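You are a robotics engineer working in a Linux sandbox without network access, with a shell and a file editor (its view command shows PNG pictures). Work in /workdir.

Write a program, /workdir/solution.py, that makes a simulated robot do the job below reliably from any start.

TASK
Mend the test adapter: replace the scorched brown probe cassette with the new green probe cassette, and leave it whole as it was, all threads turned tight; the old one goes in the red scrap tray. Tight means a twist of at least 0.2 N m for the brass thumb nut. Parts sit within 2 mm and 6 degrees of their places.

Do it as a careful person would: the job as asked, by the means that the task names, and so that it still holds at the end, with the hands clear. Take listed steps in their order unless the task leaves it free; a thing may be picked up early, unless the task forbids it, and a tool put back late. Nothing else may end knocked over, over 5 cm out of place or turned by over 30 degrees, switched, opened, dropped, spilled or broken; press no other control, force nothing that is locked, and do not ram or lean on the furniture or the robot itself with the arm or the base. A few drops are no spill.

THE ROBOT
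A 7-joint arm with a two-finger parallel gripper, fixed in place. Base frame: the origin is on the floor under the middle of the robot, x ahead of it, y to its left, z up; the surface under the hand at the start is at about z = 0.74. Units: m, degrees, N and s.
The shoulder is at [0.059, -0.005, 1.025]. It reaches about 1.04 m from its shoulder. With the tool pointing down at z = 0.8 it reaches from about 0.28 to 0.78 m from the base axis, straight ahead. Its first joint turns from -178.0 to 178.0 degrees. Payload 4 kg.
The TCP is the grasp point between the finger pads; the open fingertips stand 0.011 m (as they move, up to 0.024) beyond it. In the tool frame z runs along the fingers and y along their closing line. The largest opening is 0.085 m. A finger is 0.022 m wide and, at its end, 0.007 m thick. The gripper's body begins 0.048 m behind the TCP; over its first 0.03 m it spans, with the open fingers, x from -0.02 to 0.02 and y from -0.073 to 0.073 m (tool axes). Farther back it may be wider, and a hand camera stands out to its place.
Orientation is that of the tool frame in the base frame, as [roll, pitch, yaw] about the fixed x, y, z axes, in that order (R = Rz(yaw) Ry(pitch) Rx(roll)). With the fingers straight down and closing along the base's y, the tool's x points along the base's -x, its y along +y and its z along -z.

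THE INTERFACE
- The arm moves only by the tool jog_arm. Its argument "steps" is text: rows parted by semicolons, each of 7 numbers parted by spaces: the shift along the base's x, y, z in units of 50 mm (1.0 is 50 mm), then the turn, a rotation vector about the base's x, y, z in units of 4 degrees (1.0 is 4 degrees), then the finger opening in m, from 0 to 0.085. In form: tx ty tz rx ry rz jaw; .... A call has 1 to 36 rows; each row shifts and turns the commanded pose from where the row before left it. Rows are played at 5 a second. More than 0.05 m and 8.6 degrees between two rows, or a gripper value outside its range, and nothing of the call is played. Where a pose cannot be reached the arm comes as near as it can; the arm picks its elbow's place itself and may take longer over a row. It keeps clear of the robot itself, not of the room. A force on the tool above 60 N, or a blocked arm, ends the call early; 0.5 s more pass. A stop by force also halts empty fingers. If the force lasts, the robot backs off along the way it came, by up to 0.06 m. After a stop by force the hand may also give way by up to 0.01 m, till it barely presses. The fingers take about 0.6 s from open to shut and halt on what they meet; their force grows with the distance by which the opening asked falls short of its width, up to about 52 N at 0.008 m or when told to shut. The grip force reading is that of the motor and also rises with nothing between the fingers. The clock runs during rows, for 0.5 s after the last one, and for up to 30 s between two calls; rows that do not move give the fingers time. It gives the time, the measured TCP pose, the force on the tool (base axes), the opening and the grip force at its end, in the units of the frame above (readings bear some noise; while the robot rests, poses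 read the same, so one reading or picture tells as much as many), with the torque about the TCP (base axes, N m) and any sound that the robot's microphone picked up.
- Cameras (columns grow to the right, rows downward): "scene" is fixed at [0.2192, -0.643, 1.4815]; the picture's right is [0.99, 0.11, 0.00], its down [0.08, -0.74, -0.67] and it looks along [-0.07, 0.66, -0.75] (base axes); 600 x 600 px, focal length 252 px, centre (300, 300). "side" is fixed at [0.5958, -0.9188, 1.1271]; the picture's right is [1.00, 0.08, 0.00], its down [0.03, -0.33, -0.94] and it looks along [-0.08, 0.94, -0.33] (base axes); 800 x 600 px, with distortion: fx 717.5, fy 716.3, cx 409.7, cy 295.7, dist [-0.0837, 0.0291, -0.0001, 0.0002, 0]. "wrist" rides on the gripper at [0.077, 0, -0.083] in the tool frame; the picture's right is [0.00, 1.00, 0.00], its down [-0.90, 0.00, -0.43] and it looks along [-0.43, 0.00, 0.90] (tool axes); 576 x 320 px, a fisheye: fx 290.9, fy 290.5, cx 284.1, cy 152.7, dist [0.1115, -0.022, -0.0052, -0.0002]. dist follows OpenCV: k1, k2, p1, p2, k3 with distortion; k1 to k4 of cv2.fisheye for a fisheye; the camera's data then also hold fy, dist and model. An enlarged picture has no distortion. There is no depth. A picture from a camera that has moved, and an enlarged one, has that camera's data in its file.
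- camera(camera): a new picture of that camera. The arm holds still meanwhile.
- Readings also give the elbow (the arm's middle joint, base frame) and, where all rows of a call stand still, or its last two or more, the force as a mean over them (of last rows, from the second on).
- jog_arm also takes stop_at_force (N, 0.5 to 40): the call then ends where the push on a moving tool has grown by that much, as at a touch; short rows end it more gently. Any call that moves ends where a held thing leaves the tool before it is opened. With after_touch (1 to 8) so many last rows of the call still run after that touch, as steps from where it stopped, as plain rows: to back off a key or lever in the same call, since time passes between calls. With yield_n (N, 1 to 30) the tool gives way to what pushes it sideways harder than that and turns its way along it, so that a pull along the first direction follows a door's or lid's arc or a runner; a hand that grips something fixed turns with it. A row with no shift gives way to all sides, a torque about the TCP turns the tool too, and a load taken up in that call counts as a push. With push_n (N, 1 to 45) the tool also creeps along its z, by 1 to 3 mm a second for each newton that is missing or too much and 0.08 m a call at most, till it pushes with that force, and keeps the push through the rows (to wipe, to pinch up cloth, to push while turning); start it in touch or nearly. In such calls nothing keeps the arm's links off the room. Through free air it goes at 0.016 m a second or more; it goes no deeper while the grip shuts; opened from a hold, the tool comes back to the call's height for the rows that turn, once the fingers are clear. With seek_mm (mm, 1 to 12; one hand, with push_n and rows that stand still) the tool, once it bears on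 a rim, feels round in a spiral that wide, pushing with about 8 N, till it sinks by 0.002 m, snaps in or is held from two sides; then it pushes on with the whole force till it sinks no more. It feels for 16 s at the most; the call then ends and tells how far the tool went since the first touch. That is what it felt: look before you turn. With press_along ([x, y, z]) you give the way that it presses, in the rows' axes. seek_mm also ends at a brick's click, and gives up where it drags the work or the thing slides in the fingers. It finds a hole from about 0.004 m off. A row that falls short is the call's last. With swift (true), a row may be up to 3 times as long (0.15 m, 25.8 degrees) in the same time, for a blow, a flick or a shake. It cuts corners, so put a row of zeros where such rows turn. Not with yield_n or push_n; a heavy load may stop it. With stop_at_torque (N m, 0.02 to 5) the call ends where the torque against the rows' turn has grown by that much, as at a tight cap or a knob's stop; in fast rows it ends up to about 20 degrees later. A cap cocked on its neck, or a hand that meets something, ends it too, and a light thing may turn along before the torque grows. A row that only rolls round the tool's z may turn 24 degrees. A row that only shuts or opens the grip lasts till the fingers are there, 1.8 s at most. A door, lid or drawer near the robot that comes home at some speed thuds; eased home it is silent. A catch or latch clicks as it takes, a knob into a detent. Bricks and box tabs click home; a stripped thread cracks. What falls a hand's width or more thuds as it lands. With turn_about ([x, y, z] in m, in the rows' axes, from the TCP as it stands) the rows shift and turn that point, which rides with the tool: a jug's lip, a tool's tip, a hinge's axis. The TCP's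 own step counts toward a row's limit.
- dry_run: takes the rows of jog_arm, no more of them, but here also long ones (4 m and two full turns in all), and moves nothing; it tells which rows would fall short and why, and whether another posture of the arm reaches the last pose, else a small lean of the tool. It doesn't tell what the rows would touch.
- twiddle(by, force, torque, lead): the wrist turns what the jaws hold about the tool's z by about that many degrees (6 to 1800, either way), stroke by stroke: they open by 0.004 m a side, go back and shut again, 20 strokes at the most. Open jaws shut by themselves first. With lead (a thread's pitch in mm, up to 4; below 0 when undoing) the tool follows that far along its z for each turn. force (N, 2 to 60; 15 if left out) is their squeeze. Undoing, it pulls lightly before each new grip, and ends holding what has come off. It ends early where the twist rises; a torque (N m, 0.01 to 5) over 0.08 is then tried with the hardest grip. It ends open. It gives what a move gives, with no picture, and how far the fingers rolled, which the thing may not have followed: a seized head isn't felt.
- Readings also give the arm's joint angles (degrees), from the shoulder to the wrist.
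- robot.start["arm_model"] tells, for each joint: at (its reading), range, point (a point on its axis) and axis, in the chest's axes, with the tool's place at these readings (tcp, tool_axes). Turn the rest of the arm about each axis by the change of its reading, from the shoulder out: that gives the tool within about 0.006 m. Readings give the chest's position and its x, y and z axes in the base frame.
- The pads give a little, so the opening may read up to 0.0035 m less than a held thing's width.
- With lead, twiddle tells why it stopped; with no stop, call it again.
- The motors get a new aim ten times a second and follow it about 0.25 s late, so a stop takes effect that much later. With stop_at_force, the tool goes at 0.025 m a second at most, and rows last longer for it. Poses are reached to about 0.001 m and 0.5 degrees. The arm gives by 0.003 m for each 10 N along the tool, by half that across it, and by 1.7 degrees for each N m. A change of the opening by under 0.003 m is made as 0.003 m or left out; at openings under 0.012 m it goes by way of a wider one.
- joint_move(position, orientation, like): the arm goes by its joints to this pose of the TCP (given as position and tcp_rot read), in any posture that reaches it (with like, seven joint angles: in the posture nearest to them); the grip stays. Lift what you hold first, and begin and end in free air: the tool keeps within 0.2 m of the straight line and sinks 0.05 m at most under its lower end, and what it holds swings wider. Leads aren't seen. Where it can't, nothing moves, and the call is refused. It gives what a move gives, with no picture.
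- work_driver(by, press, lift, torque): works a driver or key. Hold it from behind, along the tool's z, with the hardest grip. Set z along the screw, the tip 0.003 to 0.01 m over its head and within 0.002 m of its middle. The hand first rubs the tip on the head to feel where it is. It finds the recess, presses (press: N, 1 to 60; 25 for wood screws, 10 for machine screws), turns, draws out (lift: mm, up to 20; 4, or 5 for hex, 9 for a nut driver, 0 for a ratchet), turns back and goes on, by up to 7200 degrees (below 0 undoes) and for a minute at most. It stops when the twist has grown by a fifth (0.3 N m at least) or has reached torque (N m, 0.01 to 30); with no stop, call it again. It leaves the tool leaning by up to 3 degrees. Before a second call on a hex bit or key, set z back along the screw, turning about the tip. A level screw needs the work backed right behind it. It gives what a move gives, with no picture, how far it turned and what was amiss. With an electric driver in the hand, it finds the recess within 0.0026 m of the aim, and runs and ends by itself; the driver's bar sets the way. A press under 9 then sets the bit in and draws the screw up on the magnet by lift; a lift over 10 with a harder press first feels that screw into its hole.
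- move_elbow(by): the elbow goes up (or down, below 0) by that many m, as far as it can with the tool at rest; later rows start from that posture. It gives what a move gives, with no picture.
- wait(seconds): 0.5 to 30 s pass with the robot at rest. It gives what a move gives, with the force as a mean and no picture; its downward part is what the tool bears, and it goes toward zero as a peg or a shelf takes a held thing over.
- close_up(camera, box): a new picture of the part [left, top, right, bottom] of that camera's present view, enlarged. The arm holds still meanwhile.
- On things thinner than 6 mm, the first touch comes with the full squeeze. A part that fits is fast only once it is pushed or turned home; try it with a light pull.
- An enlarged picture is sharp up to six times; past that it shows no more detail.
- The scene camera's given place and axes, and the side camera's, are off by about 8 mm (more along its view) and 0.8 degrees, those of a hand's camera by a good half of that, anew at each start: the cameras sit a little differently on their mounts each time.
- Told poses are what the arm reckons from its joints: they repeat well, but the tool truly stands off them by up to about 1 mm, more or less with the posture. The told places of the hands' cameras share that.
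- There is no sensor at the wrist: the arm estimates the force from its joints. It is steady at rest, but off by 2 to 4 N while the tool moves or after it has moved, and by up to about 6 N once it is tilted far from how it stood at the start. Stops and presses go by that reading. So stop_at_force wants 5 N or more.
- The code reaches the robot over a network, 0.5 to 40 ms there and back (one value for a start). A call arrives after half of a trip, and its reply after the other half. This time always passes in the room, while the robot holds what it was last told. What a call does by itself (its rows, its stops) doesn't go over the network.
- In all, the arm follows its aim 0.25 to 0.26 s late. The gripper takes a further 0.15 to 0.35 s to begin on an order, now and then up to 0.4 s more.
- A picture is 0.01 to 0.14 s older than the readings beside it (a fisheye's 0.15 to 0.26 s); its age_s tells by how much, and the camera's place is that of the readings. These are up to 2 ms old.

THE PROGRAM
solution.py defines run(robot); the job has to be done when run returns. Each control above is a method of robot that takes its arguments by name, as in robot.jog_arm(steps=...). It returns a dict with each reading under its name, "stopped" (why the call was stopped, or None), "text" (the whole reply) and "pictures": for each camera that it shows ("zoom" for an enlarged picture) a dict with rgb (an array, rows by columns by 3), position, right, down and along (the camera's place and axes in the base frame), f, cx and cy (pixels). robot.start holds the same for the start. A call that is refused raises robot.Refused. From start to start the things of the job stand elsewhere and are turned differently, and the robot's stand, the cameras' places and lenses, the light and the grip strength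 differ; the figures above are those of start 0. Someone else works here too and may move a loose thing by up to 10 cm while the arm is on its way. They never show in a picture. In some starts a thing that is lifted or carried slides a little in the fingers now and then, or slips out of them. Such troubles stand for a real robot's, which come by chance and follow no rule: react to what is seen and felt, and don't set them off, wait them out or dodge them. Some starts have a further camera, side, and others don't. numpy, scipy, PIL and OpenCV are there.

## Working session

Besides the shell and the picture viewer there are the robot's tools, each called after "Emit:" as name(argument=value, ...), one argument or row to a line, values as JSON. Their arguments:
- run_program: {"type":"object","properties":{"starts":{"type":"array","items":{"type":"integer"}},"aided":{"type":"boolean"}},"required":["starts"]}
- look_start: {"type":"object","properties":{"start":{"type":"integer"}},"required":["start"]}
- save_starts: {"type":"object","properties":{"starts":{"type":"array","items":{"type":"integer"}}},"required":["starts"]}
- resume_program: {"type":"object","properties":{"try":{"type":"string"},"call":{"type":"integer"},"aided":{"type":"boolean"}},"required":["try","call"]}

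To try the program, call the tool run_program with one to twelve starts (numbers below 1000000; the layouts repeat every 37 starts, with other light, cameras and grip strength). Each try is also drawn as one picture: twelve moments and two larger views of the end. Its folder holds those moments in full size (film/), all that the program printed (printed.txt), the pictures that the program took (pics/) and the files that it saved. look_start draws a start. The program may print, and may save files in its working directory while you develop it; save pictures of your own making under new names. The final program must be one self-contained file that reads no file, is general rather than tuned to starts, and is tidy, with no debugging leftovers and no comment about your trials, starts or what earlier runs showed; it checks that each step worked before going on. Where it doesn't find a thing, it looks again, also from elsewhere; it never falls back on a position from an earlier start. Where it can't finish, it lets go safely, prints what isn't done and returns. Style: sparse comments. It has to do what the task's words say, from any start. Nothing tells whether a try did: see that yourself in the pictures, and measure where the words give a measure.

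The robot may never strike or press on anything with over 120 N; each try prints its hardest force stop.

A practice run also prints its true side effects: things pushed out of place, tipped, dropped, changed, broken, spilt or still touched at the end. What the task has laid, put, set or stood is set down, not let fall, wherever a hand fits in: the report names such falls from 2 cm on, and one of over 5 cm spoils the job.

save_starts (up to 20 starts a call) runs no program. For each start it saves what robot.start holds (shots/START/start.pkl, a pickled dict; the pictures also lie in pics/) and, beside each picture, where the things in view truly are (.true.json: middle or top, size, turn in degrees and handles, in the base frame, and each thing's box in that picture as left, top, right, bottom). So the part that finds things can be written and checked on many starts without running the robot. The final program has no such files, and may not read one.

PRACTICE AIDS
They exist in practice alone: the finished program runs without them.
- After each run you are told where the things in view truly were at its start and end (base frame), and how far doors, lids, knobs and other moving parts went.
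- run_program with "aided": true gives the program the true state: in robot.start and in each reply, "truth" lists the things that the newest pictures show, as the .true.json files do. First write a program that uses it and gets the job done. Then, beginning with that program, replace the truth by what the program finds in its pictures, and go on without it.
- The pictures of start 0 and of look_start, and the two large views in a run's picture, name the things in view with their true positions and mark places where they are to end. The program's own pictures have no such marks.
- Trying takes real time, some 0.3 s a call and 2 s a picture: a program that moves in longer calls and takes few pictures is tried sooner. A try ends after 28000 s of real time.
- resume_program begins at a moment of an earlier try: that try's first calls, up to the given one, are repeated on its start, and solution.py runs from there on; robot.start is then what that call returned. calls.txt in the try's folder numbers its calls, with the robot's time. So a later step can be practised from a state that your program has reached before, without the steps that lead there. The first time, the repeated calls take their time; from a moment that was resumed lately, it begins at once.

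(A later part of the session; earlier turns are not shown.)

```bash
cd /workdir && ls && cat build.sh && wc -l src/* && cat src/1_head.py src/2_shapes.py
```

```text
ba.py
build.sh
colstat.py
crop.py
dev.py
ed.py
ev.py
ld.py
lg.sh
mont.py
pics
reg.py
runs
shots
showshots.py
solution.py
src
start0
stress.py
summ.py
t1.py
t2.py
t3.py
t4.py
t5.py
t_nut.py
t_nut2.py
t_nut3.py
t_rec.py
tail.py
tmp
#!/bin/bash
cd /workdir
if [ "$1" = final ]; then cat src/*.py > solution.py
elif [ "$1" = stress ]; then cat src/*.py tail.py stress.py > solution.py; echo "_SEED, _P = $2, $3" >> solution.py
else cat src/*.py tail.py > solution.py; fi
python3 -m pyflakes solution.py 2>/dev/null; python3 -c "import ast;ast.parse(open('solution.py').read())" && wc -l solution.py
  128 src/1_head.py
  240 src/2_shapes.py
  330 src/3_view.py
  181 src/4_arm.py
  286 src/5_bench.py
  444 src/6_job.py
 1609 total
"""Replace the probe cassette of the test adapter.

The parts are found by their colours and measured by fitting their shapes to the edges in the wrist camera's
pictures. A pose is a 4 x 4 matrix in the base frame; a thing's origin is the middle of its underside.
"""
from collections import Counter, namedtuple
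from contextlib import suppress
from functools import cached_property, partial
from itertools import product

import cv2
import numpy as np
from scipy import ndimage
from scipy.spatial.transform import Rotation

TABLE = 0.74
X, Y, Z = np.eye(3)

# Heights over the adapter's foot, and the studs' distance from its middle.
DECK, FRAME_SEAT, NUT_SEAT, STUD_TIP, STUD_X = 0.034, 0.054, 0.064, 0.075, 0.066
THREAD, PITCH, TIGHT = 0.006, 0.001, 0.36


class Trouble(Exception):
    """A step did not work out."""


class NoWay(Trouble):
    """No pose of the hand serves."""


# ---------------------------------------------------------------- poses

def turn(vector):
    return cv2.Rodrigues(np.radians(np.asarray(vector, float)))[0]


def rotvec(R):
    return Rotation.from_matrix(R).as_rotvec(degrees=True)


def pose(p=(0, 0, 0), R=None):
    T = np.eye(4)
    T[:3, 3] = p
    if R is not None:
        T[:3, :3] = R
    return T


def apply(T, points):
    return np.asarray(points) @ T[:3, :3].T + T[:3, 3]


def shifted(T, by):
    return pose(T[:3, 3] + by, T[:3, :3])


def at_height(T, z):
    return pose(at(T[:3, 3], z), T[:3, :3])


def nudged(T, d):
    return T @ pose(d[:3], turn(d[3:6]))


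def swung(T, vector, about):
    R = turn(vector)
    return pose(about + R @ (T[:3, 3] - about), R @ T[:3, :3])


def inv(T):
    return np.linalg.inv(T)


def unit(v):
    return v / (np.linalg.norm(v, axis=-1, keepdims=True) + 1e-12)


def wrap(angle, period=360):
    return (angle + period / 2) % period - period / 2


def heading(angle):
    return turn(angle * Z) @ X


def between(a, b):
    return np.degrees(np.arccos(np.clip(a @ b, -1, 1)))


def yaw_of(T):
    return np.degrees(np.arctan2(T[1, 0], T[0, 0]))


def tilt_of(T):
    return between(T[:3, 2], Z)


def flat(p, yaw):
    return pose(p, turn(yaw * Z))


def at(p, z):
    return np.array([p[0], p[1], z])


def apart(A, B):
    return np.linalg.norm(A[:3, 3] - B[:3, 3])


def aside(A, B):
    return np.linalg.norm(A[:2, 3] - B[:2, 3])


def backed(T, by=0.025):
    return T @ pose(-by * Z)


def step(A, B):
    """The shift and the turn that lead from A to B."""
    return np.r_[B[:3, 3] - A[:3, 3], rotvec(B[:3, :3] @ A[:3, :3].T)]


def axes(y, z):
    """The rotation with this y axis, and its z axis as near to z as that allows."""
    x = unit(np.cross(y, z))
    return np.c_[x, y, np.cross(x, y)]


# ---------------------------------------------------------------- shapes

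# The pads close along the y axis of `site`. Their tips come along its z, `bite` past it and nowhere past `limit`.
Grip = namedtuple('Grip', 'site width bite limit')


class Shape:
    """Solids that hide and obstruct, edges to fit, spots that show the colour, and marks that look plain or busy.

    An edge point holds its place, tangent, outward direction, rounding, and whether it shows off the outline too.
    The spare grips are for a thing that lies where its usual ones find no room.
    """

    def __init__(self, colour=None, size=None):
        self.colour, self.size, self.solids, self.grips, self.spare_grips = colour, size, [], [], []
        self.edges, self.spots, self.marks = np.zeros((0, 11)), np.zeros((0, 3)), np.zeros((0, 4))

    @property
    def middle(self):
        return self.size[2] / 2 * Z

    def plate_grips(self, waist, bite, offsets):
        """Grips across the width, and across the thickness at the rim."""
        length, width, thickness = self.size
        across = [Grip(pose((x, 0, waist), axes(Y, -Z)), width, bite, waist - 0.002) for x in offsets]
        rim = [(x * X + k * (width / 2 - 0.005) * Y, -k * Y) for x in offsets for k in (-1, 1)]
        rim += [(k * (length / 2 - 0.005) * X, -k * X) for k in (-1, 1)]
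        self.grips, self.spare_grips = across[:1], across[1:]
        self.spare_grips += [Grip(pose(p + self.middle, axes(Z, inward)), thickness, 0.004, 0.006) for p, inward in rim]

    def edge(self, points, tangents, outward, radius, crease):
        rows = np.zeros((len(points), 11))
        rows[:, :3], rows[:, 3:6], rows[:, 6:9], rows[:, 9:] = points, tangents, outward, (radius, crease)
        self.edges = np.r_[self.edges, rows]

    def line(self, a, b, outward=0, radius=0.0, step=0.002, crease=False):
        a, b = np.array(a), np.array(b)
        n = max(2, round(np.linalg.norm(b - a) / step))
        self.edge(a + np.outer((np.arange(n) + 0.5) / n, b - a), unit(b - a), outward, radius, crease)

    def ring(self, x, z, radius, n, facing=0):
        out = np.array([heading(360 * i / n) for i in range(n)])
        self.edge((x, 0, z) + radius * out, np.cross(Z, out), unit(out + facing * Z) * abs(facing), 0, False)

    def block(self, lo, hi, fillet=0.0):
        lo, hi = np.minimum(lo, hi), np.maximum(lo, hi)
        self.solids.append((False, (lo + hi) / 2, (hi - lo) / 2, 0.0003 + 0.35 * fillet))

    def outline(self, lo, hi, fillet=0.0, step=0.003):
        middle, half = np.add(lo, hi) / 2, np.subtract(hi, lo) / 2 - fillet
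        for (a, b, c), s, t in product(((X, Y, Z), (Y, Z, X), (Z, X, Y)), (-1, 1), (-1, 1)):
            side = s * b + t * c
            self.line(middle + half * (side - a), middle + half * (side + a), unit(side), fillet, step, fillet < 0.002)

    def post(self, x, z0, z1, radius, flanks=True):
        self.solids.append((True, np.array([x, 0, (z0 + z1) / 2]), np.array([radius, radius, (z1 - z0) / 2]), 0.0003))
        for a, b in ((z0, z1), (z1, z0)) if flanks else ():
            self.line((x, 0, a), (x, 0, b), radius=radius)

    def paint(self, xs, ys, zs):
        self.spots = np.r_[self.spots, list(product(xs, ys, zs))]

    def add(self, other, offset):
        self.solids += [(is_round, middle + offset, half, slack) for is_round, middle, half, slack in other.solids]
        self.edges = np.r_[self.edges, other.edges + np.r_[offset, np.zeros(8)]]

    @cached_property
    def hull(self):
        corners = np.array(list(product((-1, 1), repeat=3)))
        rims = np.array([heading(a) + k * Z for a in range(0, 360, 30) for k in (-1, 1)])
        return np.vstack([middle + half * (rims if is_round else corners) for is_round, middle, half, _ in self.solids]
                         + [self.edges[::2, :3]])

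    def lowest(self, T):
        return apply(T, self.hull)[:, 2].min()

    def resting(self, R, p, level):
        """The pose turned by R with its middle over p and its lowest point on the level."""
        T = pose(at(p, 0) - R @ self.middle, R)
        return shifted(T, (level - self.lowest(T)) * Z)

    def hides(self, T, eye, points):
        local = inv(T)
        start = apply(local, eye)
        ray = apply(local, points) - start + 1e-12
        hidden = np.zeros(len(points), bool)
        for is_round, middle, half, slack in self.solids:
            o, h = start - middle, half - slack
            ends = np.array([(-h - o) / ray, (h - o) / ray])
            enter, leave = ends.min(0).max(1), ends.max(0).min(1)
            if is_round:
                a, b = (ray[:, :2] ** 2).sum(1), ray[:, :2] @ o[:2]
                root = np.sqrt(np.maximum(b * b - a * (o[:2] @ o[:2] - h[0] ** 2), 0))
                enter, leave = np.maximum(enter, (-b - root) / a), np.minimum(leave, (-b + root) / a)
            hidden |= (enter < leave) & (enter < 1) & (leave > 0)
        return hidden

    def distance(self, T, points):
        local = apply(inv(T), points)
        nearest = np.full(len(local), np.inf)
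        for is_round, middle, half, _ in self.solids:
            out = np.abs(local - middle) - half
            if is_round:
                out = np.c_[np.hypot(*(local - middle).T[:2]) - half[0], out[:, 2]]
            nearest = np.minimum(nearest, np.linalg.norm(np.maximum(out, 0), axis=1) + np.minimum(out.max(1), 0))
        return nearest

    def gap(self, T, other, other_T):
        return min(self.distance(T, apply(other_T, other.hull)).min(),
                   other.distance(other_T, apply(T, self.hull)).min())


def frame_shape():
    s = Shape('blue', (0.164, 0.054, 0.010))
    s.plate_grips(0.005, 0.003, (0, 0.03, -0.03, 0.06, -0.06))
    s.outline((-0.082, -0.027, 0), (0.082, 0.027, 0.010))
    s.outline((-0.034, -0.014, 0), (0.034, 0.014, 0.010))
    for k in (-1, 1):
        s.block((-0.082, k * 0.014, 0), (0.082, k * 0.027, 0.010))
        s.block((k * 0.034, -0.027, 0), (k * 0.082, 0.027, 0.010))
        s.ring(k * STUD_X, 0.010, 0.0033, 12)
        s.spare_grips.append(Grip(pose((0, k * 0.0205, 0.005), axes(Y, -Z)), 0.013, 0.003, 0.003))
    s.paint(np.linspace(-0.076, 0.076, 14), (-0.021, 0.021), (0.010,))
    s.paint((-0.045, 0.045), (-0.008, 0, 0.008), (0.010,))
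    return s


def cassette_shape(colour):
    s = Shape(colour, (0.090, 0.048, 0.020))
    s.plate_grips(0.012, 0.006, (0, 0.025, -0.025))
    s.block((-0.045, -0.024, 0), (0.045, 0.024, 0.020), 0.0013)
    s.outline((-0.045, -0.024, 0), (0.045, 0.024, 0.020), 0.0013, 0.0025)
    s.block((-0.029, -0.011, 0.019), (0.029, 0.011, 0.031))
    s.paint(np.linspace(-0.040, 0.040, 9), (-0.020, 0.020), (0.020,))
    s.paint((-0.040, 0.040), (-0.01, 0, 0.01), (0.020,))
    s.marks = np.array([(x, y, z, z > 0) for x in np.linspace(-0.025, 0.025, 11) for y in (-0.008, 0, 0.008)
                        for z in (0, 0.031)])
    return s


def nut_shape():
    s = Shape('brass', (0.025, 0.025, 0.016))
    s.grips = [Grip(pose(0.011 * Z, axes(heading(a), -Z)), 0.025, 0.008, 0.009) for a in range(0, 180, 15)]
    s.spare_grips = [Grip(pose(s.middle, axes(Z, k * X)), 0.016, 0.006, 0.009) for k in (-1, 1)]
    face, head, collar, bore = 0.0119, 0.0125, 0.0065, 0.0031
    s.post(0, 0.007, 0.015, head)
    s.post(0, 0.006, 0.016, face, False)
    s.post(0, 0, 0.006, collar)
    for z, radius, n in ((0.016, face, 36), (0.006, face, 36), (0.016, bore, 24), (0, bore, 24), (0, collar, 24)):
        s.ring(0, z, radius, n)
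    s.paint((-0.006, 0, 0.006), (-0.006, 0.006), (0.006, 0.016))
    s.paint((-0.005, 0.005), (0,), (0,))
    s.marks = np.array([(*r * heading(a)[:2], 0.016, False) for r in (0.006, 0.0075, 0.009) for a in range(0, 360, 20)])
    return s


def adapter_shape():
    s = Shape('grey', (0.200, 0.120, DECK))
    s.block((-0.1, -0.06, 0), (0.1, 0.06, DECK), 0.003)
    s.outline((-0.1, -0.06, 0), (0.1, 0.06, DECK), 0.003, 0.005)
    for i in (-1, 1):
        s.post(i * STUD_X, DECK, FRAME_SEAT, 0.008)
        s.ring(i * STUD_X, FRAME_SEAT, 0.008, 16)
        s.post(i * STUD_X, FRAME_SEAT, STUD_TIP, 0.003, False)
    x0, x1, x2, y0, y1, y2, high, chamfer = 0.0333, 0.0453, 0.0503, 0.0123, 0.0243, 0.0293, DECK + 0.008, 0.002
    for i, j in product((-1, 1), repeat=2):
        m = np.array([i, j, 1])
        for z, inset in ((high - chamfer, 0), (high, chamfer)):
            s.block(m * (x0, y1 + inset, DECK), m * (x2, y2, z))
            s.block(m * (x1 + inset, y0, DECK), m * (x2, y2, z))
        for z, up, inset in ((DECK, -Z, 0), (high, Z, chamfer)):
            s.line(m * (x0, y2, z), m * (x2, y2, z), unit(j * Y + up))
            s.line(m * (x2, y0, z), m * (x2, y1, z), unit(i * X + up))
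            s.line(m * (x0, y1 + inset, z), m * (x0, y2, z), unit(-i * X + up))
            s.line(m * (x1 + inset, y0, z), m * (x2, y0, z), unit(-j * Y + up))
        s.line(m * (x0, y1, DECK), m * (x1 - 0.003, y1, DECK), unit(-j * Y - Z))
        s.line(m * (x1, y0, DECK), m * (x1, y1 - 0.003, DECK), unit(-i * X - Z))
    s.paint(np.linspace(-0.09, 0.09, 10), (-0.052, -0.04, 0.04, 0.052), (DECK,))
    return s


def tray_shape():
    hx, hy, h, fillet = 0.075, 0.055, 0.030, 0.002
    s = Shape('red', (2 * hx, 2 * hy, h))
    s.block((-hx, -hy, 0), (hx, hy, 0.004), fillet)
    for k in (-1, 1):
        s.block((-hx, k * (hy - 0.004), 0), (hx, k * hy, h), fillet)
        s.block((k * (hx - 0.004), -hy, 0), (k * hx, hy, h), fillet)
    s.outline((-hx, -hy, 0), (hx, hy, h), fillet, 0.004)
    s.paint(np.linspace(-0.06, 0.06, 7), np.linspace(-0.04, 0.04, 5), (0.004,))
    return s


def fingertip(opening):
    """How far the fingertips stand beyond the TCP; they swing on links."""
    return 0.0105 + np.sqrt(0.05715 ** 2 - (opening / 2 - 0.0049) ** 2) - 0.043


def hand_shape(opening, margin=0.0, whole=True):
    s, y, tip, m = Shape(), opening / 2, fingertip(opening), margin
    for k in (-1, 1):
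        s.block((-0.011 - m, k * (y - m), tip - 0.040), (0.011 + m, k * (y + 0.007 + m), tip + m))
        s.block((-0.011 - m, k * y, tip - 0.045), (0.011 + m, k * (y + 0.014 + m), tip - 0.012))
        s.block((-0.019 - m, k * (y + 0.001), tip - 0.070), (0.019 + m, k * (y + 0.031 + m), tip - 0.038))
    s.block((-0.020, -y - 0.031, -0.100), (0.020, y + 0.031, -0.050))
    s.block((-0.038, -0.045, -0.200), (0.038, 0.045, -0.065))
    if whole:
        s.block((0.058, -0.02, -0.190), (0.100, 0.02, -0.080))
        s.block((-0.066, -0.02, -0.135), (-0.030, 0.02, -0.088))
        s.post(0, -0.350, -0.150, 0.048, False)
    return s


HAND_HULL = np.r_[hand_shape(0.0).hull, hand_shape(0.085).hull]
NUTS = ('nut1', 'nut2')
SHAPES = {'adapter': adapter_shape(), 'frame': frame_shape(), 'old': cassette_shape('brown'),
          'new': cassette_shape('green'), 'nut1': nut_shape(), 'nut2': nut_shape(), 'tray': tray_shape()}
SEATS = {'old': pose(DECK * Z), 'new': pose(DECK * Z), 'frame': pose(FRAME_SEAT * Z),
         'nut1': pose((STUD_X, 0, NUT_SEAT)), 'nut2': pose((-STUD_X, 0, NUT_SEAT))}
LABELS = {'adapter': 'test adapter', 'frame': 'clamping frame', 'old': 'brown cassette', 'new': 'green cassette',
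          'nut1': 'thumb nut', 'nut2': 'thumb nut', 'tray': 'scrap tray'}

# The ways in which a thing may lie, as turns from upright.
UPRIGHT = [0 * X]
ASKEW = [k * a for k in (8, -8, 18, -18, 30, -30) for a in (X, Y)] + [k * X for k in (42, -42, 55, -55, 70, -70, 90)]
TOPPLED = [k * X for k in (180, -90, 160, -160, 130, -130)] + [k * Y for k in (165, -165, 45, -45, 90, -90)]
TUMBLED = [180 * X, *(k * heading(a) for k in (90, 47, 20, 68, 113, 135, 160) for a in range(0, 360, 15))]
TILTS = {'frame': UPRIGHT + ASKEW, **dict.fromkeys(('old', 'new'), UPRIGHT + TOPPLED + ASKEW),
         **dict.fromkeys(NUTS, UPRIGHT + TUMBLED)}


def assembly_shape(parts):
    """The adapter with these parts in their seats."""
    s = Shape('grey', SHAPES['adapter'].size)
    s.add(SHAPES['adapter'], np.zeros(3))
    s.spots = SHAPES['adapter'].spots
    for name in parts:
        s.add(SHAPES[name], SEATS[name][:3, 3])
    return s
```

```bash
cd /workdir && cat src/3_view.py
```

```text
# ---------------------------------------------------------------- pictures

# Hue from, hue to, least saturation, most saturation, least brightness.
GLARE = (-60, 300, 0, 0.2, 0.96)
COLOURS = {'table': [(166, 201, 0.16, 1, 0.15)], 'blue': [(204, 240, 0.3, 1, 0.12)], 'green': [(95, 162, 0.2, 1, 0.12)],
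           'brown': [(13, 38, 0.25, 1, 0.1)], 'red': [(-20, 13, 0.25, 1, 0.2)], 'grey': [(-60, 300, 0, 0.33, 0.25)],
           'brass': [(38, 80, 0.12, 1, 0.25), (25, 80, 0.12, 1, 0.85), (38, 105, 0.5, 1, 0.1), GLARE], 'glare': [GLARE]}


class View:
    """A picture with its camera; mount corrects the camera's told place."""

    def __init__(self, picture, mount=np.zeros(6), hand=None):
        self.picture, self.mount, self.hand = picture, mount, hand
        u, _, vt = np.linalg.svd(np.array([picture[k] for k in ('right', 'down', 'along')], float).T)
        self.told = pose(picture['position'], u @ vt)
        self.focal = np.array([picture['f'], picture.get('fy', picture['f'])])
        self.centre = np.array([picture['cx'], picture['cy']])
        self.size = np.array(picture['rgb'].shape[1::-1])
        self.rgb = cv2.GaussianBlur(np.asarray(picture['rgb'], np.float32), (0, 0), 0.7)
        self.hsv = cv2.cvtColor(self.rgb / 255, cv2.COLOR_RGB2HSV)
        self.masks = {}

    @property
    def camera(self):
        return nudged(self.told, self.mount)

    @property
    def eye(self):
        return self.camera[:3, 3]

    def spread(self, angle):
        """A ray's distance from the picture's centre, in focal lengths."""
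        k = self.picture.get('dist')
        if self.picture.get('model') == 'fisheye':
            return angle * (1 + sum(c * angle ** (2 * i + 2) for i, c in enumerate(k[:4])))
        r = np.tan(angle)
        return r if k is None else r * (1 + k[0] * r ** 2 + k[1] * r ** 4)

    def project(self, points):
        q = apply(inv(self.camera), np.atleast_2d(points))
        angle = np.minimum(np.arctan2(np.hypot(q[:, 0], q[:, 1]), q[:, 2]), 1.35)
        return unit(q[:, :2]) * self.spread(angle)[:, None] * self.focal + self.centre

    def mask(self, colour):
        if colour not in self.masks:
            h, s, v = wrap(self.hsv[..., 0] - 120) + 120, self.hsv[..., 1], self.hsv[..., 2]
            self.masks[colour] = np.any([(h >= h0) & (h <= h1) & (s >= s0) & (s <= s1) & (v >= v0)
                                         for h0, h1, s0, s1, v0 in COLOURS[colour]], axis=0)
        return self.masks[colour]

    @cached_property
    def busy(self):
        change = np.hypot(*np.gradient(cv2.GaussianBlur(self.rgb, (0, 0), 1), axis=(0, 1))).max(2)
        return ndimage.maximum_filter(change / (ndimage.uniform_filter(self.rgb.max(2), 11) + 40) > 0.02, 3)

    def sees(self, points, things=()):
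        uv = self.project(points)
        seen = ((uv > 3) & (uv < self.size - 4)).all(1)
        for shape, T in [*things, *([self.hand] if self.hand else [])]:
            seen[seen] = ~shape.hides(T, self.eye, points[seen])
        return seen

    def pixels(self, points):
        return tuple(np.clip(np.round(self.project(points)).astype(int), 0, self.size - 1).T[::-1])

    def shows(self, colour, points):
        return self.mask(colour)[self.pixels(points)]


class Edges:
    """The visible edges of a shape, with the picture's contrast across each of them."""
    STEP = 0.5

    def __init__(self, view, shape, T, others, span):
        p, t, out, radius, crease = np.split(shape.edges, [3, 6, 9, 10], axis=1)
        ray = unit(p - apply(inv(T), view.eye))
        across = np.cross(t, ray)
        side = unit(across)
        facing = (side * out).sum(1, keepdims=True)
        rim = (np.abs(facing) > 0.707) | ~out.any(1, keepdims=True)
        p = p + radius * np.where(rim, np.where(facing < 0, -side, side), out)
        keep = (rim | (crease > 0))[:, 0] & (np.linalg.norm(across, axis=1) > 0.25)
        keep[keep] = view.sees(apply(T, p[keep]), [(shape, T), *others])
        self.view, self.points, self.count = view, p[keep], int(keep.sum())
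        self.lengthwise = np.abs(t[keep, 0]) > 0.7
        if not self.count:
            return
        self.uv = view.project(apply(T, self.points))
        along = unit(view.project(apply(T, self.points + 1e-4 * t[keep])) - self.uv)
        self.normal = along[:, ::-1] * [1, -1]
        self.offsets = np.arange(-span - 1, span + 1.01, self.STEP)
        grid = self.uv[:, None] + self.offsets[:, None] * self.normal[:, None]
        profile = sum(cv2.remap(view.rgb, (grid + k * along[:, None]).astype(np.float32), None, cv2.INTER_LINEAR,
                                borderMode=cv2.BORDER_REPLICATE) for k in (-1.5, 0, 1.5)) / 3
        change = ndimage.gaussian_filter1d(profile, 1.3, axis=1, order=1) / self.STEP
        change /= ndimage.uniform_filter1d(profile, 21, axis=1) + 40
        self.contrast = np.linalg.norm(change - 0.6 * change.mean(2, keepdims=True), axis=2)

    def displacement(self, T):
        return ((self.view.project(apply(T, self.points)) - self.uv) * self.normal).sum(1)

    def peaks(self):
        c = self.contrast
        crest = (c[:, 1:-1] >= c[:, :-2]) & (c[:, 1:-1] > c[:, 2:])
        crest &= c[:, 1:-1] > 0.25 * ndimage.maximum_filter1d(c, 13, axis=1)[:, 1:-1]
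        return np.pad(crest * np.clip((c[:, 1:-1] - 0.012) / 0.04, 0, 1), ((0, 0), (1, 1)))

    def match(self, span):
        """The offset of the picture's edge from each modelled one, and its weight."""
        peaks, rows = self.peaks(), np.arange(self.count)
        merit = peaks * np.sqrt(self.contrast) * np.exp(-0.5 * (self.offsets / (0.6 * span)) ** 2)
        i = np.clip(merit.argmax(1), 1, len(self.offsets) - 2)
        a, b, c = (self.contrast[rows, i + k] for k in (-1, 0, 1))
        fine = np.clip(0.5 * (a - c) / np.minimum(a - 2 * b + c, -1e-9), -1, 1)
        return self.offsets[i] + fine * self.STEP, peaks[rows, i]


STEPS = np.array([1e-4] * 3 + [0.05] * 3)

# How far a pose is expected to stray along and about its own axes.
FREE = np.array([0.01, 0.01, 0.01, 10, 10, 10])
LEVEL = np.array([0.005, 0.005, 1e-5, 0.001, 0.001, 3])
STILL = np.array([0.0005, 0.0005, 0.0005, 1, 1, 1])
AXIAL = np.array([0.0001, 0.0001, 0.003, 0.1, 0.1, 0.1])


def solve(residual, steps, slack, sofar, weight, scale):
    """One robust least-squares step."""
    r0 = residual(np.zeros(len(steps)))
    J = np.array([(residual(d) - r0) / d.sum() for d in np.diag(steps)]).T
    x = np.zeros(len(steps))
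    for k in (2, 1.5, 1, 1):
        w = 0.5 * weight / (1 + ((r0 + J @ x) / (k * scale)) ** 2) ** 2
        x = np.linalg.solve(J.T @ (J * w[:, None]) + np.diag(slack ** -2.0), -J.T @ (w * r0) - sofar / slack ** 2)
    return x


def slide(view, shape, T, others, reach):
    """The level shift and turn that lays most modelled edges on edges of the picture."""
    per_m = view.focal[0] / np.linalg.norm(T[:3, 3] - view.eye)
    e = Edges(view, shape, T, others, min(80, int(2 * reach * per_m) + 3))
    if e.count < 10:
        return T

    def moved(d):
        return shifted(swung(T, np.degrees(2 * d[2] / shape.size[0]) * Z, T[:3, 3]), (d[0], d[1], 0))

    grain = max(reach / 9, 1 / per_m)
    near = ndimage.gaussian_filter1d(e.peaks(), 1.2 * grain * per_m, axis=1)
    J = np.array([e.displacement(moved(d)) / 1e-4 for d in 1e-4 * np.eye(3)])
    shifts = np.arange(-round(reach / grain), round(reach / grain) + 1) * grain
    turns = shifts[np.abs(shifts) <= min(0.7 * reach, 0.1 * abs(shape.size[0] - shape.size[1]) + 1e-9)]
    trials = np.array(np.meshgrid(shifts, shifts, turns)).reshape(3, -1).T
    index = np.clip(np.round((trials @ J - e.offsets[0]) / e.STEP).astype(int), 0, len(e.offsets) - 1)
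    merit = near[np.arange(e.count), index].sum(1) * (1 - 0.03 * np.linalg.norm(trials, axis=1) / reach)
    return moved(trials[merit.argmax()])


def fit(view, shape, T, others, slack, spans=(6, 4, 3, 2)):
    """Refines a pose on the picture's edges."""
    sofar = np.zeros(6)
    for span in spans:
        e = Edges(view, shape, T, others, span)
        if not e.count:
            break
        offset, weight = e.match(span)
        d = solve(lambda d: e.displacement(nudged(T, d)) - offset, STEPS, slack, sofar, weight, 0.4 * span)
        T, sofar = nudged(T, d), sofar + d
    return T


def agreement(view, shape, T, others):
    """How well the picture bears the pose out, up to 1: the share of edges found, less any lack of colour."""
    e = Edges(view, shape, T, others, 2)
    if e.count < max(15, 0.1 * len(shape.edges)):
        return 0.0
    offset, weight = e.match(2)
    spots = apply(T, shape.spots)
    spots = spots[view.sees(spots, [(shape, T), *others])]
    colour = (view.shows(shape.colour, spots) | view.shows('glare', spots)).mean() if len(spots) else 0.5
    found = (np.abs(offset) < 1.3) & (weight > 0.2)
    groups = [g for g in (found[e.lengthwise], found[~e.lengthwise]) if len(g)]
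    return np.average([g.mean() for g in groups], weights=[min(len(g), 20) for g in groups]) - max(0, 0.5 - colour)


def overlap(view, shape, T, others):
    """How well the shape's outline takes in its colour and leaves out the ground, up to 1."""
    middle, radius = apply(T, shape.middle), 0.65 * np.linalg.norm(shape.size)
    ray = unit(middle - view.eye)
    points = middle + grid((0, 0), radius, radius / 16, 0).reshape(-1, 3) @ axes(unit(np.cross(X, ray)), ray).T
    points = points[view.sees(points - 0.25 * shape.size[1] * ray, others)]
    inside, own = shape.hides(T, view.eye, 2 * points - view.eye), view.shows(shape.colour, points)
    ground = np.any([view.shows(colour, points) for colour in ('table', 'grey', 'blue')], axis=0) & ~own
    return (inside & own).sum() / max((inside & ground).sum() + own.sum(), 1)


def likeness(view, shape, T, others):
    """A stricter agreement, to tell the ways apart in which a thing may lie."""
    marks = apply(T, shape.marks[:, :3])
    seen = view.sees(marks, [(shape, T), *others])
    wrong = (view.busy[view.pixels(marks[seen])] != shape.marks[seen, 3]).sum() / max(seen.sum(), 10)
    support = min([shape.lowest(T) - TABLE] + [max(0, shape.gap(T, *other)) for other in others])
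    looks = agreement(view, shape, T, others) + overlap(view, shape, T, others) - 0.5 * wrong
    return looks / 2 - 20 * max(0, abs(support) - 0.0015)


def merge(views, poses, depth):
    """The pose that those of the views agree on; depth is the weight of what a view tells along its sight line."""
    rays = [unit(T[:3, 3] - view.eye) for view, T in zip(views, poses)]
    weights = [np.eye(3) - (1 - depth) * np.outer(ray, ray) for ray in rays]
    place = np.linalg.solve(sum(weights), sum(W @ T[:3, 3] for W, T in zip(weights, poses)))
    return pose(place, Rotation.from_matrix([T[:3, :3] for T in poses]).mean().as_matrix())


def best_fit(views, shape, guesses, others, slack, reach=0.0, enough=0.85, judge=agreement):
    """The best agreement that one of the guesses comes to, and its pose. In a near tie the earlier guess wins."""
    best = (-1.0, None)
    for T in guesses:
        if reach:
            T = merge(views, [slide(view, shape, T, others, reach) for view in views], 0.01)
        poses = [fit(view, shape, T, others, slack) for view in views]
        score = np.mean([judge(view, shape, S, others) for view, S in zip(views, poses)])
        score -= 50 * max(0, apart(poses[0], poses[-1]) - 0.004)
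        if score > best[0] + 0.02:
            best = (score, merge(views, poses, 0.1))
        if score >= enough:
            break
    return best


COMPASS = np.array([heading(a)[:2] for a in range(0, 360, 15)]).T


def extent_of(view, shape, middle):
    """How far the patch of the shape's colour round a point reaches in each direction of the picture."""
    mask = ndimage.binary_opening(view.mask(shape.colour), iterations=2)
    radius = view.focal[0] * (0.5 * np.linalg.norm(shape.size) + 0.004) / np.linalg.norm(middle - view.eye)
    labels, count = ndimage.label(mask)
    v, u = np.nonzero(mask)
    uv, label = np.c_[u, v], labels[v, u]
    near = np.bincount(label, np.linalg.norm(uv - view.project(middle), axis=1) < radius, count + 1)
    uv = uv[(near > np.maximum(0.1 * near.max(), 0.6 * np.bincount(label, None, count + 1)))[label]]
    return (uv @ COMPASS).max(0) if len(uv) else None


def cover(views, extents, shape, T, others, slack):
    """Moves a pose till the shape's outline has these extents."""
    rim = shape.edges[:, :3] + shape.edges[:, 9:10] * shape.edges[:, 6:9]
    for scale in (80, 40, 20, 10, 6, 4, 4) if shape.size[0] > 0.05 else (20, 8, 4):
        seen = [rim[view.sees(apply(T, rim), others * (scale < 20))] for view in views]
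        if min(map(len, seen)) == 0:
            break

        def residual(d):
            return np.ravel([(view.project(apply(nudged(T, d), points)) @ COMPASS).max(0) - extent
                             for view, points, extent in zip(views, seen, extents)])

        T = nudged(T, solve(residual, STEPS, slack, np.zeros(6), 0.1, scale))
    return T


def find_pose(views, name, rough, others):
    """How a loose part lies, whichever way up, and how well the views bear that out."""
    shape = SHAPES[name]
    extents = [extent_of(view, shape, apply(rough, shape.middle)) for view in views]
    if any(extent is None for extent in extents):
        return 0, rough
    rounded = name in NUTS
    guesses = [cover(views, extents, shape, swung(rough, rough[:3, :3] @ tilt, apply(rough, shape.middle)), others,
                     FREE * (3, 3, 3, *[0.03 if rounded else 0.7] * 3)) for tilt in TILTS[name]]
    guesses[2:] = sorted(guesses[2:], key=lambda T: -sum(overlap(view, shape, T, others) for view in views))[:30]
    return best_fit(views, shape, guesses, others, FREE * (0.25 if rounded else 1), 0, 0.93, likeness)


def grid(middle, extent, cell, z):
    ticks = np.arange(-round(extent / cell), round(extent / cell) + 1) * cell
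    x, y = np.meshgrid(middle[0] + ticks, middle[1] + ticks, indexing='ij')
    return np.dstack([x, y, np.full(x.shape, z)])


def patches(views, shape, middle, extent, levels):
    """Level poses at which the views show a patch of the shape's colour and outline, the clearest first."""
    cell, margin, stencils, found = 0.003, max(0.012, shape.size[1] / 3), {}, []
    below = grid((0, 0), np.hypot(*shape.size[:2]) / 2 + margin, cell, -0.001)
    for yaw in range(0, 180, 6 if shape.size[0] > shape.size[1] else 180):
        inside = shape.hides(flat((0, 0, 0), yaw), 10 * Z, below.reshape(-1, 3)).reshape(below.shape[:2])
        ring = (cell * ndimage.distance_transform_edt(~inside) <= margin) & ~inside
        stencils[yaw] = np.float32(inside / inside.sum() - ring / ring.sum())
    for level in levels:
        plane = grid(middle, extent, cell, level + shape.size[2] / 2)
        points = plane.reshape(-1, 3)
        seen = np.array([view.sees(points) for view in views])
        shown = seen & [view.shows(shape.colour, points) for view in views]
        share = np.float32(shown.sum(0) / np.maximum(seen.sum(0), 1)).reshape(plane.shape[:2])
        scores = np.array([cv2.filter2D(share, -1, s, borderType=cv2.BORDER_CONSTANT) for s in stencils.values()])
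        best = scores.max(0)
        for i, j in np.argwhere((best > 0.25) & (best == ndimage.maximum_filter(best, 9))):
            found.append((best[i, j], flat(at(plane[i, j], level), list(stencils)[scores[:, i, j].argmax()])))
    distinct = []
    for _, T in sorted(found, key=lambda f: -f[0]):
        if all(aside(T, other) > shape.size[0] for other in distinct):
            distinct.append(T)
    return distinct


def find_mount(views, shape, seeming, T):
    """The wrist camera's mount and the shape's pose on the table that explain all the views.

    A turn of the camera about the tool's z is hard to tell from a turn of the shape, so it gets little slack.
    """
    tool_axes = views[0].told[:3, :3].T @ views[0].hand[1][:3, :3]
    slack = np.r_[LEVEL * (4, 4, 1, 1, 1, 4), 0.008, 0.008, 0.008, 0.8, 0.8, 0.04]
    sofar = np.zeros(12)
    for scales in ((100, 30, 10, 3), (1.5,), (0.8,), (0.8,)):
        sets = [Edges(view, shape, S, [], 3) for view, S in zip(views, seeming)]
        offset, weight = np.concatenate([e.match(3) for e in sets], axis=1)

        def residual(d):
            for view in views:
                view.mount = ((sofar + d)[6:].reshape(2, 3) @ tool_axes.T).ravel()
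            return np.concatenate([e.displacement(nudged(T, d)) for e in sets]) - offset

        for scale in scales:
            d = solve(residual, np.r_[STEPS, STEPS], slack, sofar, weight, scale)
            T, sofar = nudged(T, d), sofar + d
        residual(np.zeros(12))
        seeming = [fit(view, shape, T, [], FREE, (4, 3)) for view in views]
    return views[0].mount, T
```

```bash
cd /workdir && cat src/4_arm.py
```

```text
# ---------------------------------------------------------------- the arm

OPEN, CLEAR, WRIST_EYE = 0.085, TABLE + 0.095, (0.077, 0, -0.083)
MAST = 95  # Past this azimuth the arm comes near the robot's own mast.
RESOLUTION = np.array([0.0007] * 3 + [0.35] * 3)


class Arm:
    """The tool's measured pose T and commanded pose aim.

    It moves in polar terms round the first joint: radius, azimuth, height, roll, and leans about two axes.
    """

    def __init__(self, robot):
        model = robot.start['arm_model']
        base, shoulder, _, elbow, _, wrist, _ = np.array(model['point'])
        links = [elbow - shoulder, wrist - elbow, model['tcp'] - wrist]
        self.robot, self.jaw, self.load, self.cramped = robot, OPEN, np.zeros((0, 3)), False
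        self.shoulder = at(base, shoulder[2]) + robot.start['chest position']
        self.upper, self.fore, self.hand = np.linalg.norm(links, axis=1)
        self.read(robot.start)
        self.aim, self.fence, self.ahead = self.T, np.zeros((2, 0)), 0.0

    def read(self, reply):
        """Takes the readings; tells why the call ended early, if it did."""
        self.T = pose(reply['position'], Rotation.from_euler('xyz', reply['tcp_rot'], degrees=True).as_matrix())
        self.opening, self.joints = reply['gripper_width'], reply['joint angles']
        short = any(key.startswith('out of reach') for key in reply)
        self.cramped |= short
        return reply['stopped'] or 'the arm falls short' * short

    def bearing(self, p):
        """The radius and azimuth of a point, or of an array of them."""
        x, y = p[..., 0] - self.shoulder[0], p[..., 1] - self.shoulder[1]
        return np.hypot(x, y), np.degrees(np.arctan2(y, x))

    def polar(self, T):
        radius, azimuth = self.bearing(T[:3, 3])
        R = turn(-azimuth * Z) @ T[:3, :3]
        lean = unit(np.cross(-Z, R[:, 2])) * between(-Z, R[:, 2])
        return np.array([radius, azimuth, T[2, 3], yaw_of(turn(-lean) @ R), lean[0], lean[1]])

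    def posed(self, radius, azimuth, z, roll=0, sideways=0, inward=0):
        R = turn(azimuth * Z) @ turn((sideways, inward, 0)) @ turn(roll * Z) @ turn(180 * X)
        return pose(at(self.shoulder, z) + radius * heading(azimuth), R)

    def reaches(self, T):
        to_wrist = apply(T, -self.hand * Z) - self.shoulder
        d, radius = np.linalg.norm(to_wrist), self.bearing(T[:3, 3])[0]
        if not 0.28 < d < self.upper + self.fore - 0.006 or np.hypot(*to_wrist[:2]) < 0.2 or radius < 0.29:
            return False
        bend = np.degrees(np.arccos((d * d + self.fore ** 2 - self.upper ** 2) / (2 * d * self.fore)))
        return between(turn(bend * unit(np.cross(Z, to_wrist))) @ unit(to_wrist), T[:3, 2]) < 108

    def headroom(self, T):
        """How far the hand and its load are over everything on the table."""
        return apply(T, np.r_[HAND_HULL, self.load])[:, 2].min() - CLEAR

    def aloft(self, T):
        """The pose raised clear of the things, and moved in or out as far as the reach needs."""
        T = shifted(T, max(0, -self.headroom(T)) * Z)
        outward = 0.003 * heading(self.bearing(T[:3, 3])[1])
        return next(filter(self.reaches, (shifted(T, k * outward) for k in sorted(range(-20, 60), key=abs))), T)

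    def play(self, steps, force=None):
        """Plays the steps and comes to rest. Tells whether they ran without a touch."""
        guard = {'stop_at_force': force} if force else {}
        rows = [' '.join('%.5f' % v for v in (*row[:3] / 0.05, *row[3:] / 4, self.jaw))
                for row in (*steps, np.zeros(6), np.zeros(6))]
        for i in range(0, len(rows), 36):
            stopped = self.read(self.robot.jog_arm(steps='; '.join(rows[i:i + 36]), **guard))
            if force and 'as much as was asked' in stopped:
                return False
            if stopped:
                self.aim = self.T
                raise Trouble(stopped)
        return True

    def steps_to(self, T, pace, high):
        a, b = self.polar(self.aim), self.polar(T)
        a[3] = self.joints[6] + wrap(a[3] - self.joints[6])
        if abs(wrap(b[3] - a[3])) < 5:
            b[3] = a[3] + wrap(b[3] - a[3])
        count = 1 + int(abs(b[3] - a[3]) / 20)
        while True:
            way = [self.posed(*c) for c in np.linspace(a, b, count + 1)[1:-1]]
            way = [self.aim, *(map(self.aloft, way) if high else way), T]
            steps = [step(A, B) for A, B in zip(way, way[1:])]
            excess = (np.linalg.norm(np.reshape(steps, (-1, 2, 3)), axis=2) / (pace, 8)).max()
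            if excess <= 1 or count > 150:
                return steps
            count = int(np.ceil(count * excess))

    def go(self, T, pace=0.03, force=None, high=False):
        arrived = self.play(self.steps_to(T, pace, high), force)
        way = step(self.aim, T)
        if not arrived:
            way *= step(self.aim, self.T)[:3] @ way[:3] / max(way[:3] @ way[:3], 1e-6)
        self.aim = pose(self.aim[:3, 3] + way[:3], turn(way[3:]) @ self.aim[:3, :3])
        return arrived

    def settle(self):
        """Corrects what the tool is off its aim by, as far as the arm's resolution allows."""
        corrections = np.zeros(6)
        for _ in range(3):
            error = step(self.T, self.aim)
            error[np.abs(error) < RESOLUTION] = 0
            if not error.any() or np.abs(error / RESOLUTION).max() > 15:
                break
            self.play([error])
            corrections += error
        if np.abs(step(self.T, self.aim) / RESOLUTION).max() > 4:
            self.play([-corrections / 4] * 4)
            self.aim, self.cramped = self.T, True
            raise Trouble('the arm does not get there')

    def creep(self, T, pace=0.004, force=8):
        """Goes toward T till something is in the way, which a second push must confirm. Tells whether it arrived."""
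        for k in range(8):
            before = self.T
            if self.go(T, pace, force):
                return True
            if k and apart(before, self.T) < 0.0008:
                break
        return False

    def over(self, T):
        """Where the last stretch to T begins: straight above it with a load, else back along the fingers."""
        return shifted(T, 0.025 * Z) if len(self.load) else backed(T)

    def rise(self):
        for way_up in (self.over, self.aloft):
            T = way_up(self.aim)
            if self.headroom(self.aim) < -0.002 and self.reaches(T) and not self.creep(T, 0.005, 12):
                raise Trouble('the hand is caught')

    def descend(self, T):
        """Comes down on T from aloft; tells whether it arrived."""
        self.go(self.aloft(self.over(T)))
        self.settle()
        return all(self.creep(P, 0.005) for P in (self.over(T), T) if P[2, 3] < self.aim[2, 3])

    def travel(self, T, jaw=None):
        """Goes up, and round on the near side of the fence to the pose aloft over T."""
        self.rise()
        if jaw is not None and not len(self.load):
            self.jaw = jaw
        if self.cramped or abs(wrap(self.joints[6] - self.polar(self.aim)[3])) > 30 and not len(self.load):
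            self.home()
        a, b = self.polar(self.aim), self.polar(self.aloft(T))
        radii, azimuths = self.fence
        safe = max(0.42, radii[(azimuths - a[1]) * (azimuths - b[1]) <= 0].min(initial=1))
        for end in (a, b) if abs(a[1] - b[1]) > 6 else ():
            if end[0] > safe + 0.005:
                self.go(self.aloft(self.posed(safe, *end[1:])), high=True)
        self.go(self.aloft(T), high=True)
        self.settle()

    def grip(self, jaw):
        self.jaw = jaw
        self.play([np.zeros(6)])

    def home(self):
        """Takes up a plain posture, high over the near side of the table."""
        radius, azimuth, z, *turns = self.polar(self.aim)
        with suppress(Trouble):
            self.go(self.aloft(self.posed(min(radius, 0.45), azimuth, max(z, TABLE + 0.31), *turns)))
        p = self.posed(0.42, self.ahead, TABLE + 0.31)[:3, 3]
        self.cramped = False
        stopped = self.read(self.robot.joint_move(position=p.tolist(), orientation=[180, 0, self.ahead],
                                                  like=[self.ahead, 15, 0, 90, 0, 75, 0]))
        self.aim = self.T
        if stopped:
            raise Trouble(stopped)

    def twiddle(self, by, torque):
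        stopped = self.read(self.robot.twiddle(by=float(np.clip(by, -1800, 1800)), force=15, torque=torque,
                                               lead=float(np.sign(by) * PITCH * 1000)))
        self.aim, self.jaw = self.T, 0 if 'still held' in stopped else min(OPEN, self.opening)
        return stopped
```

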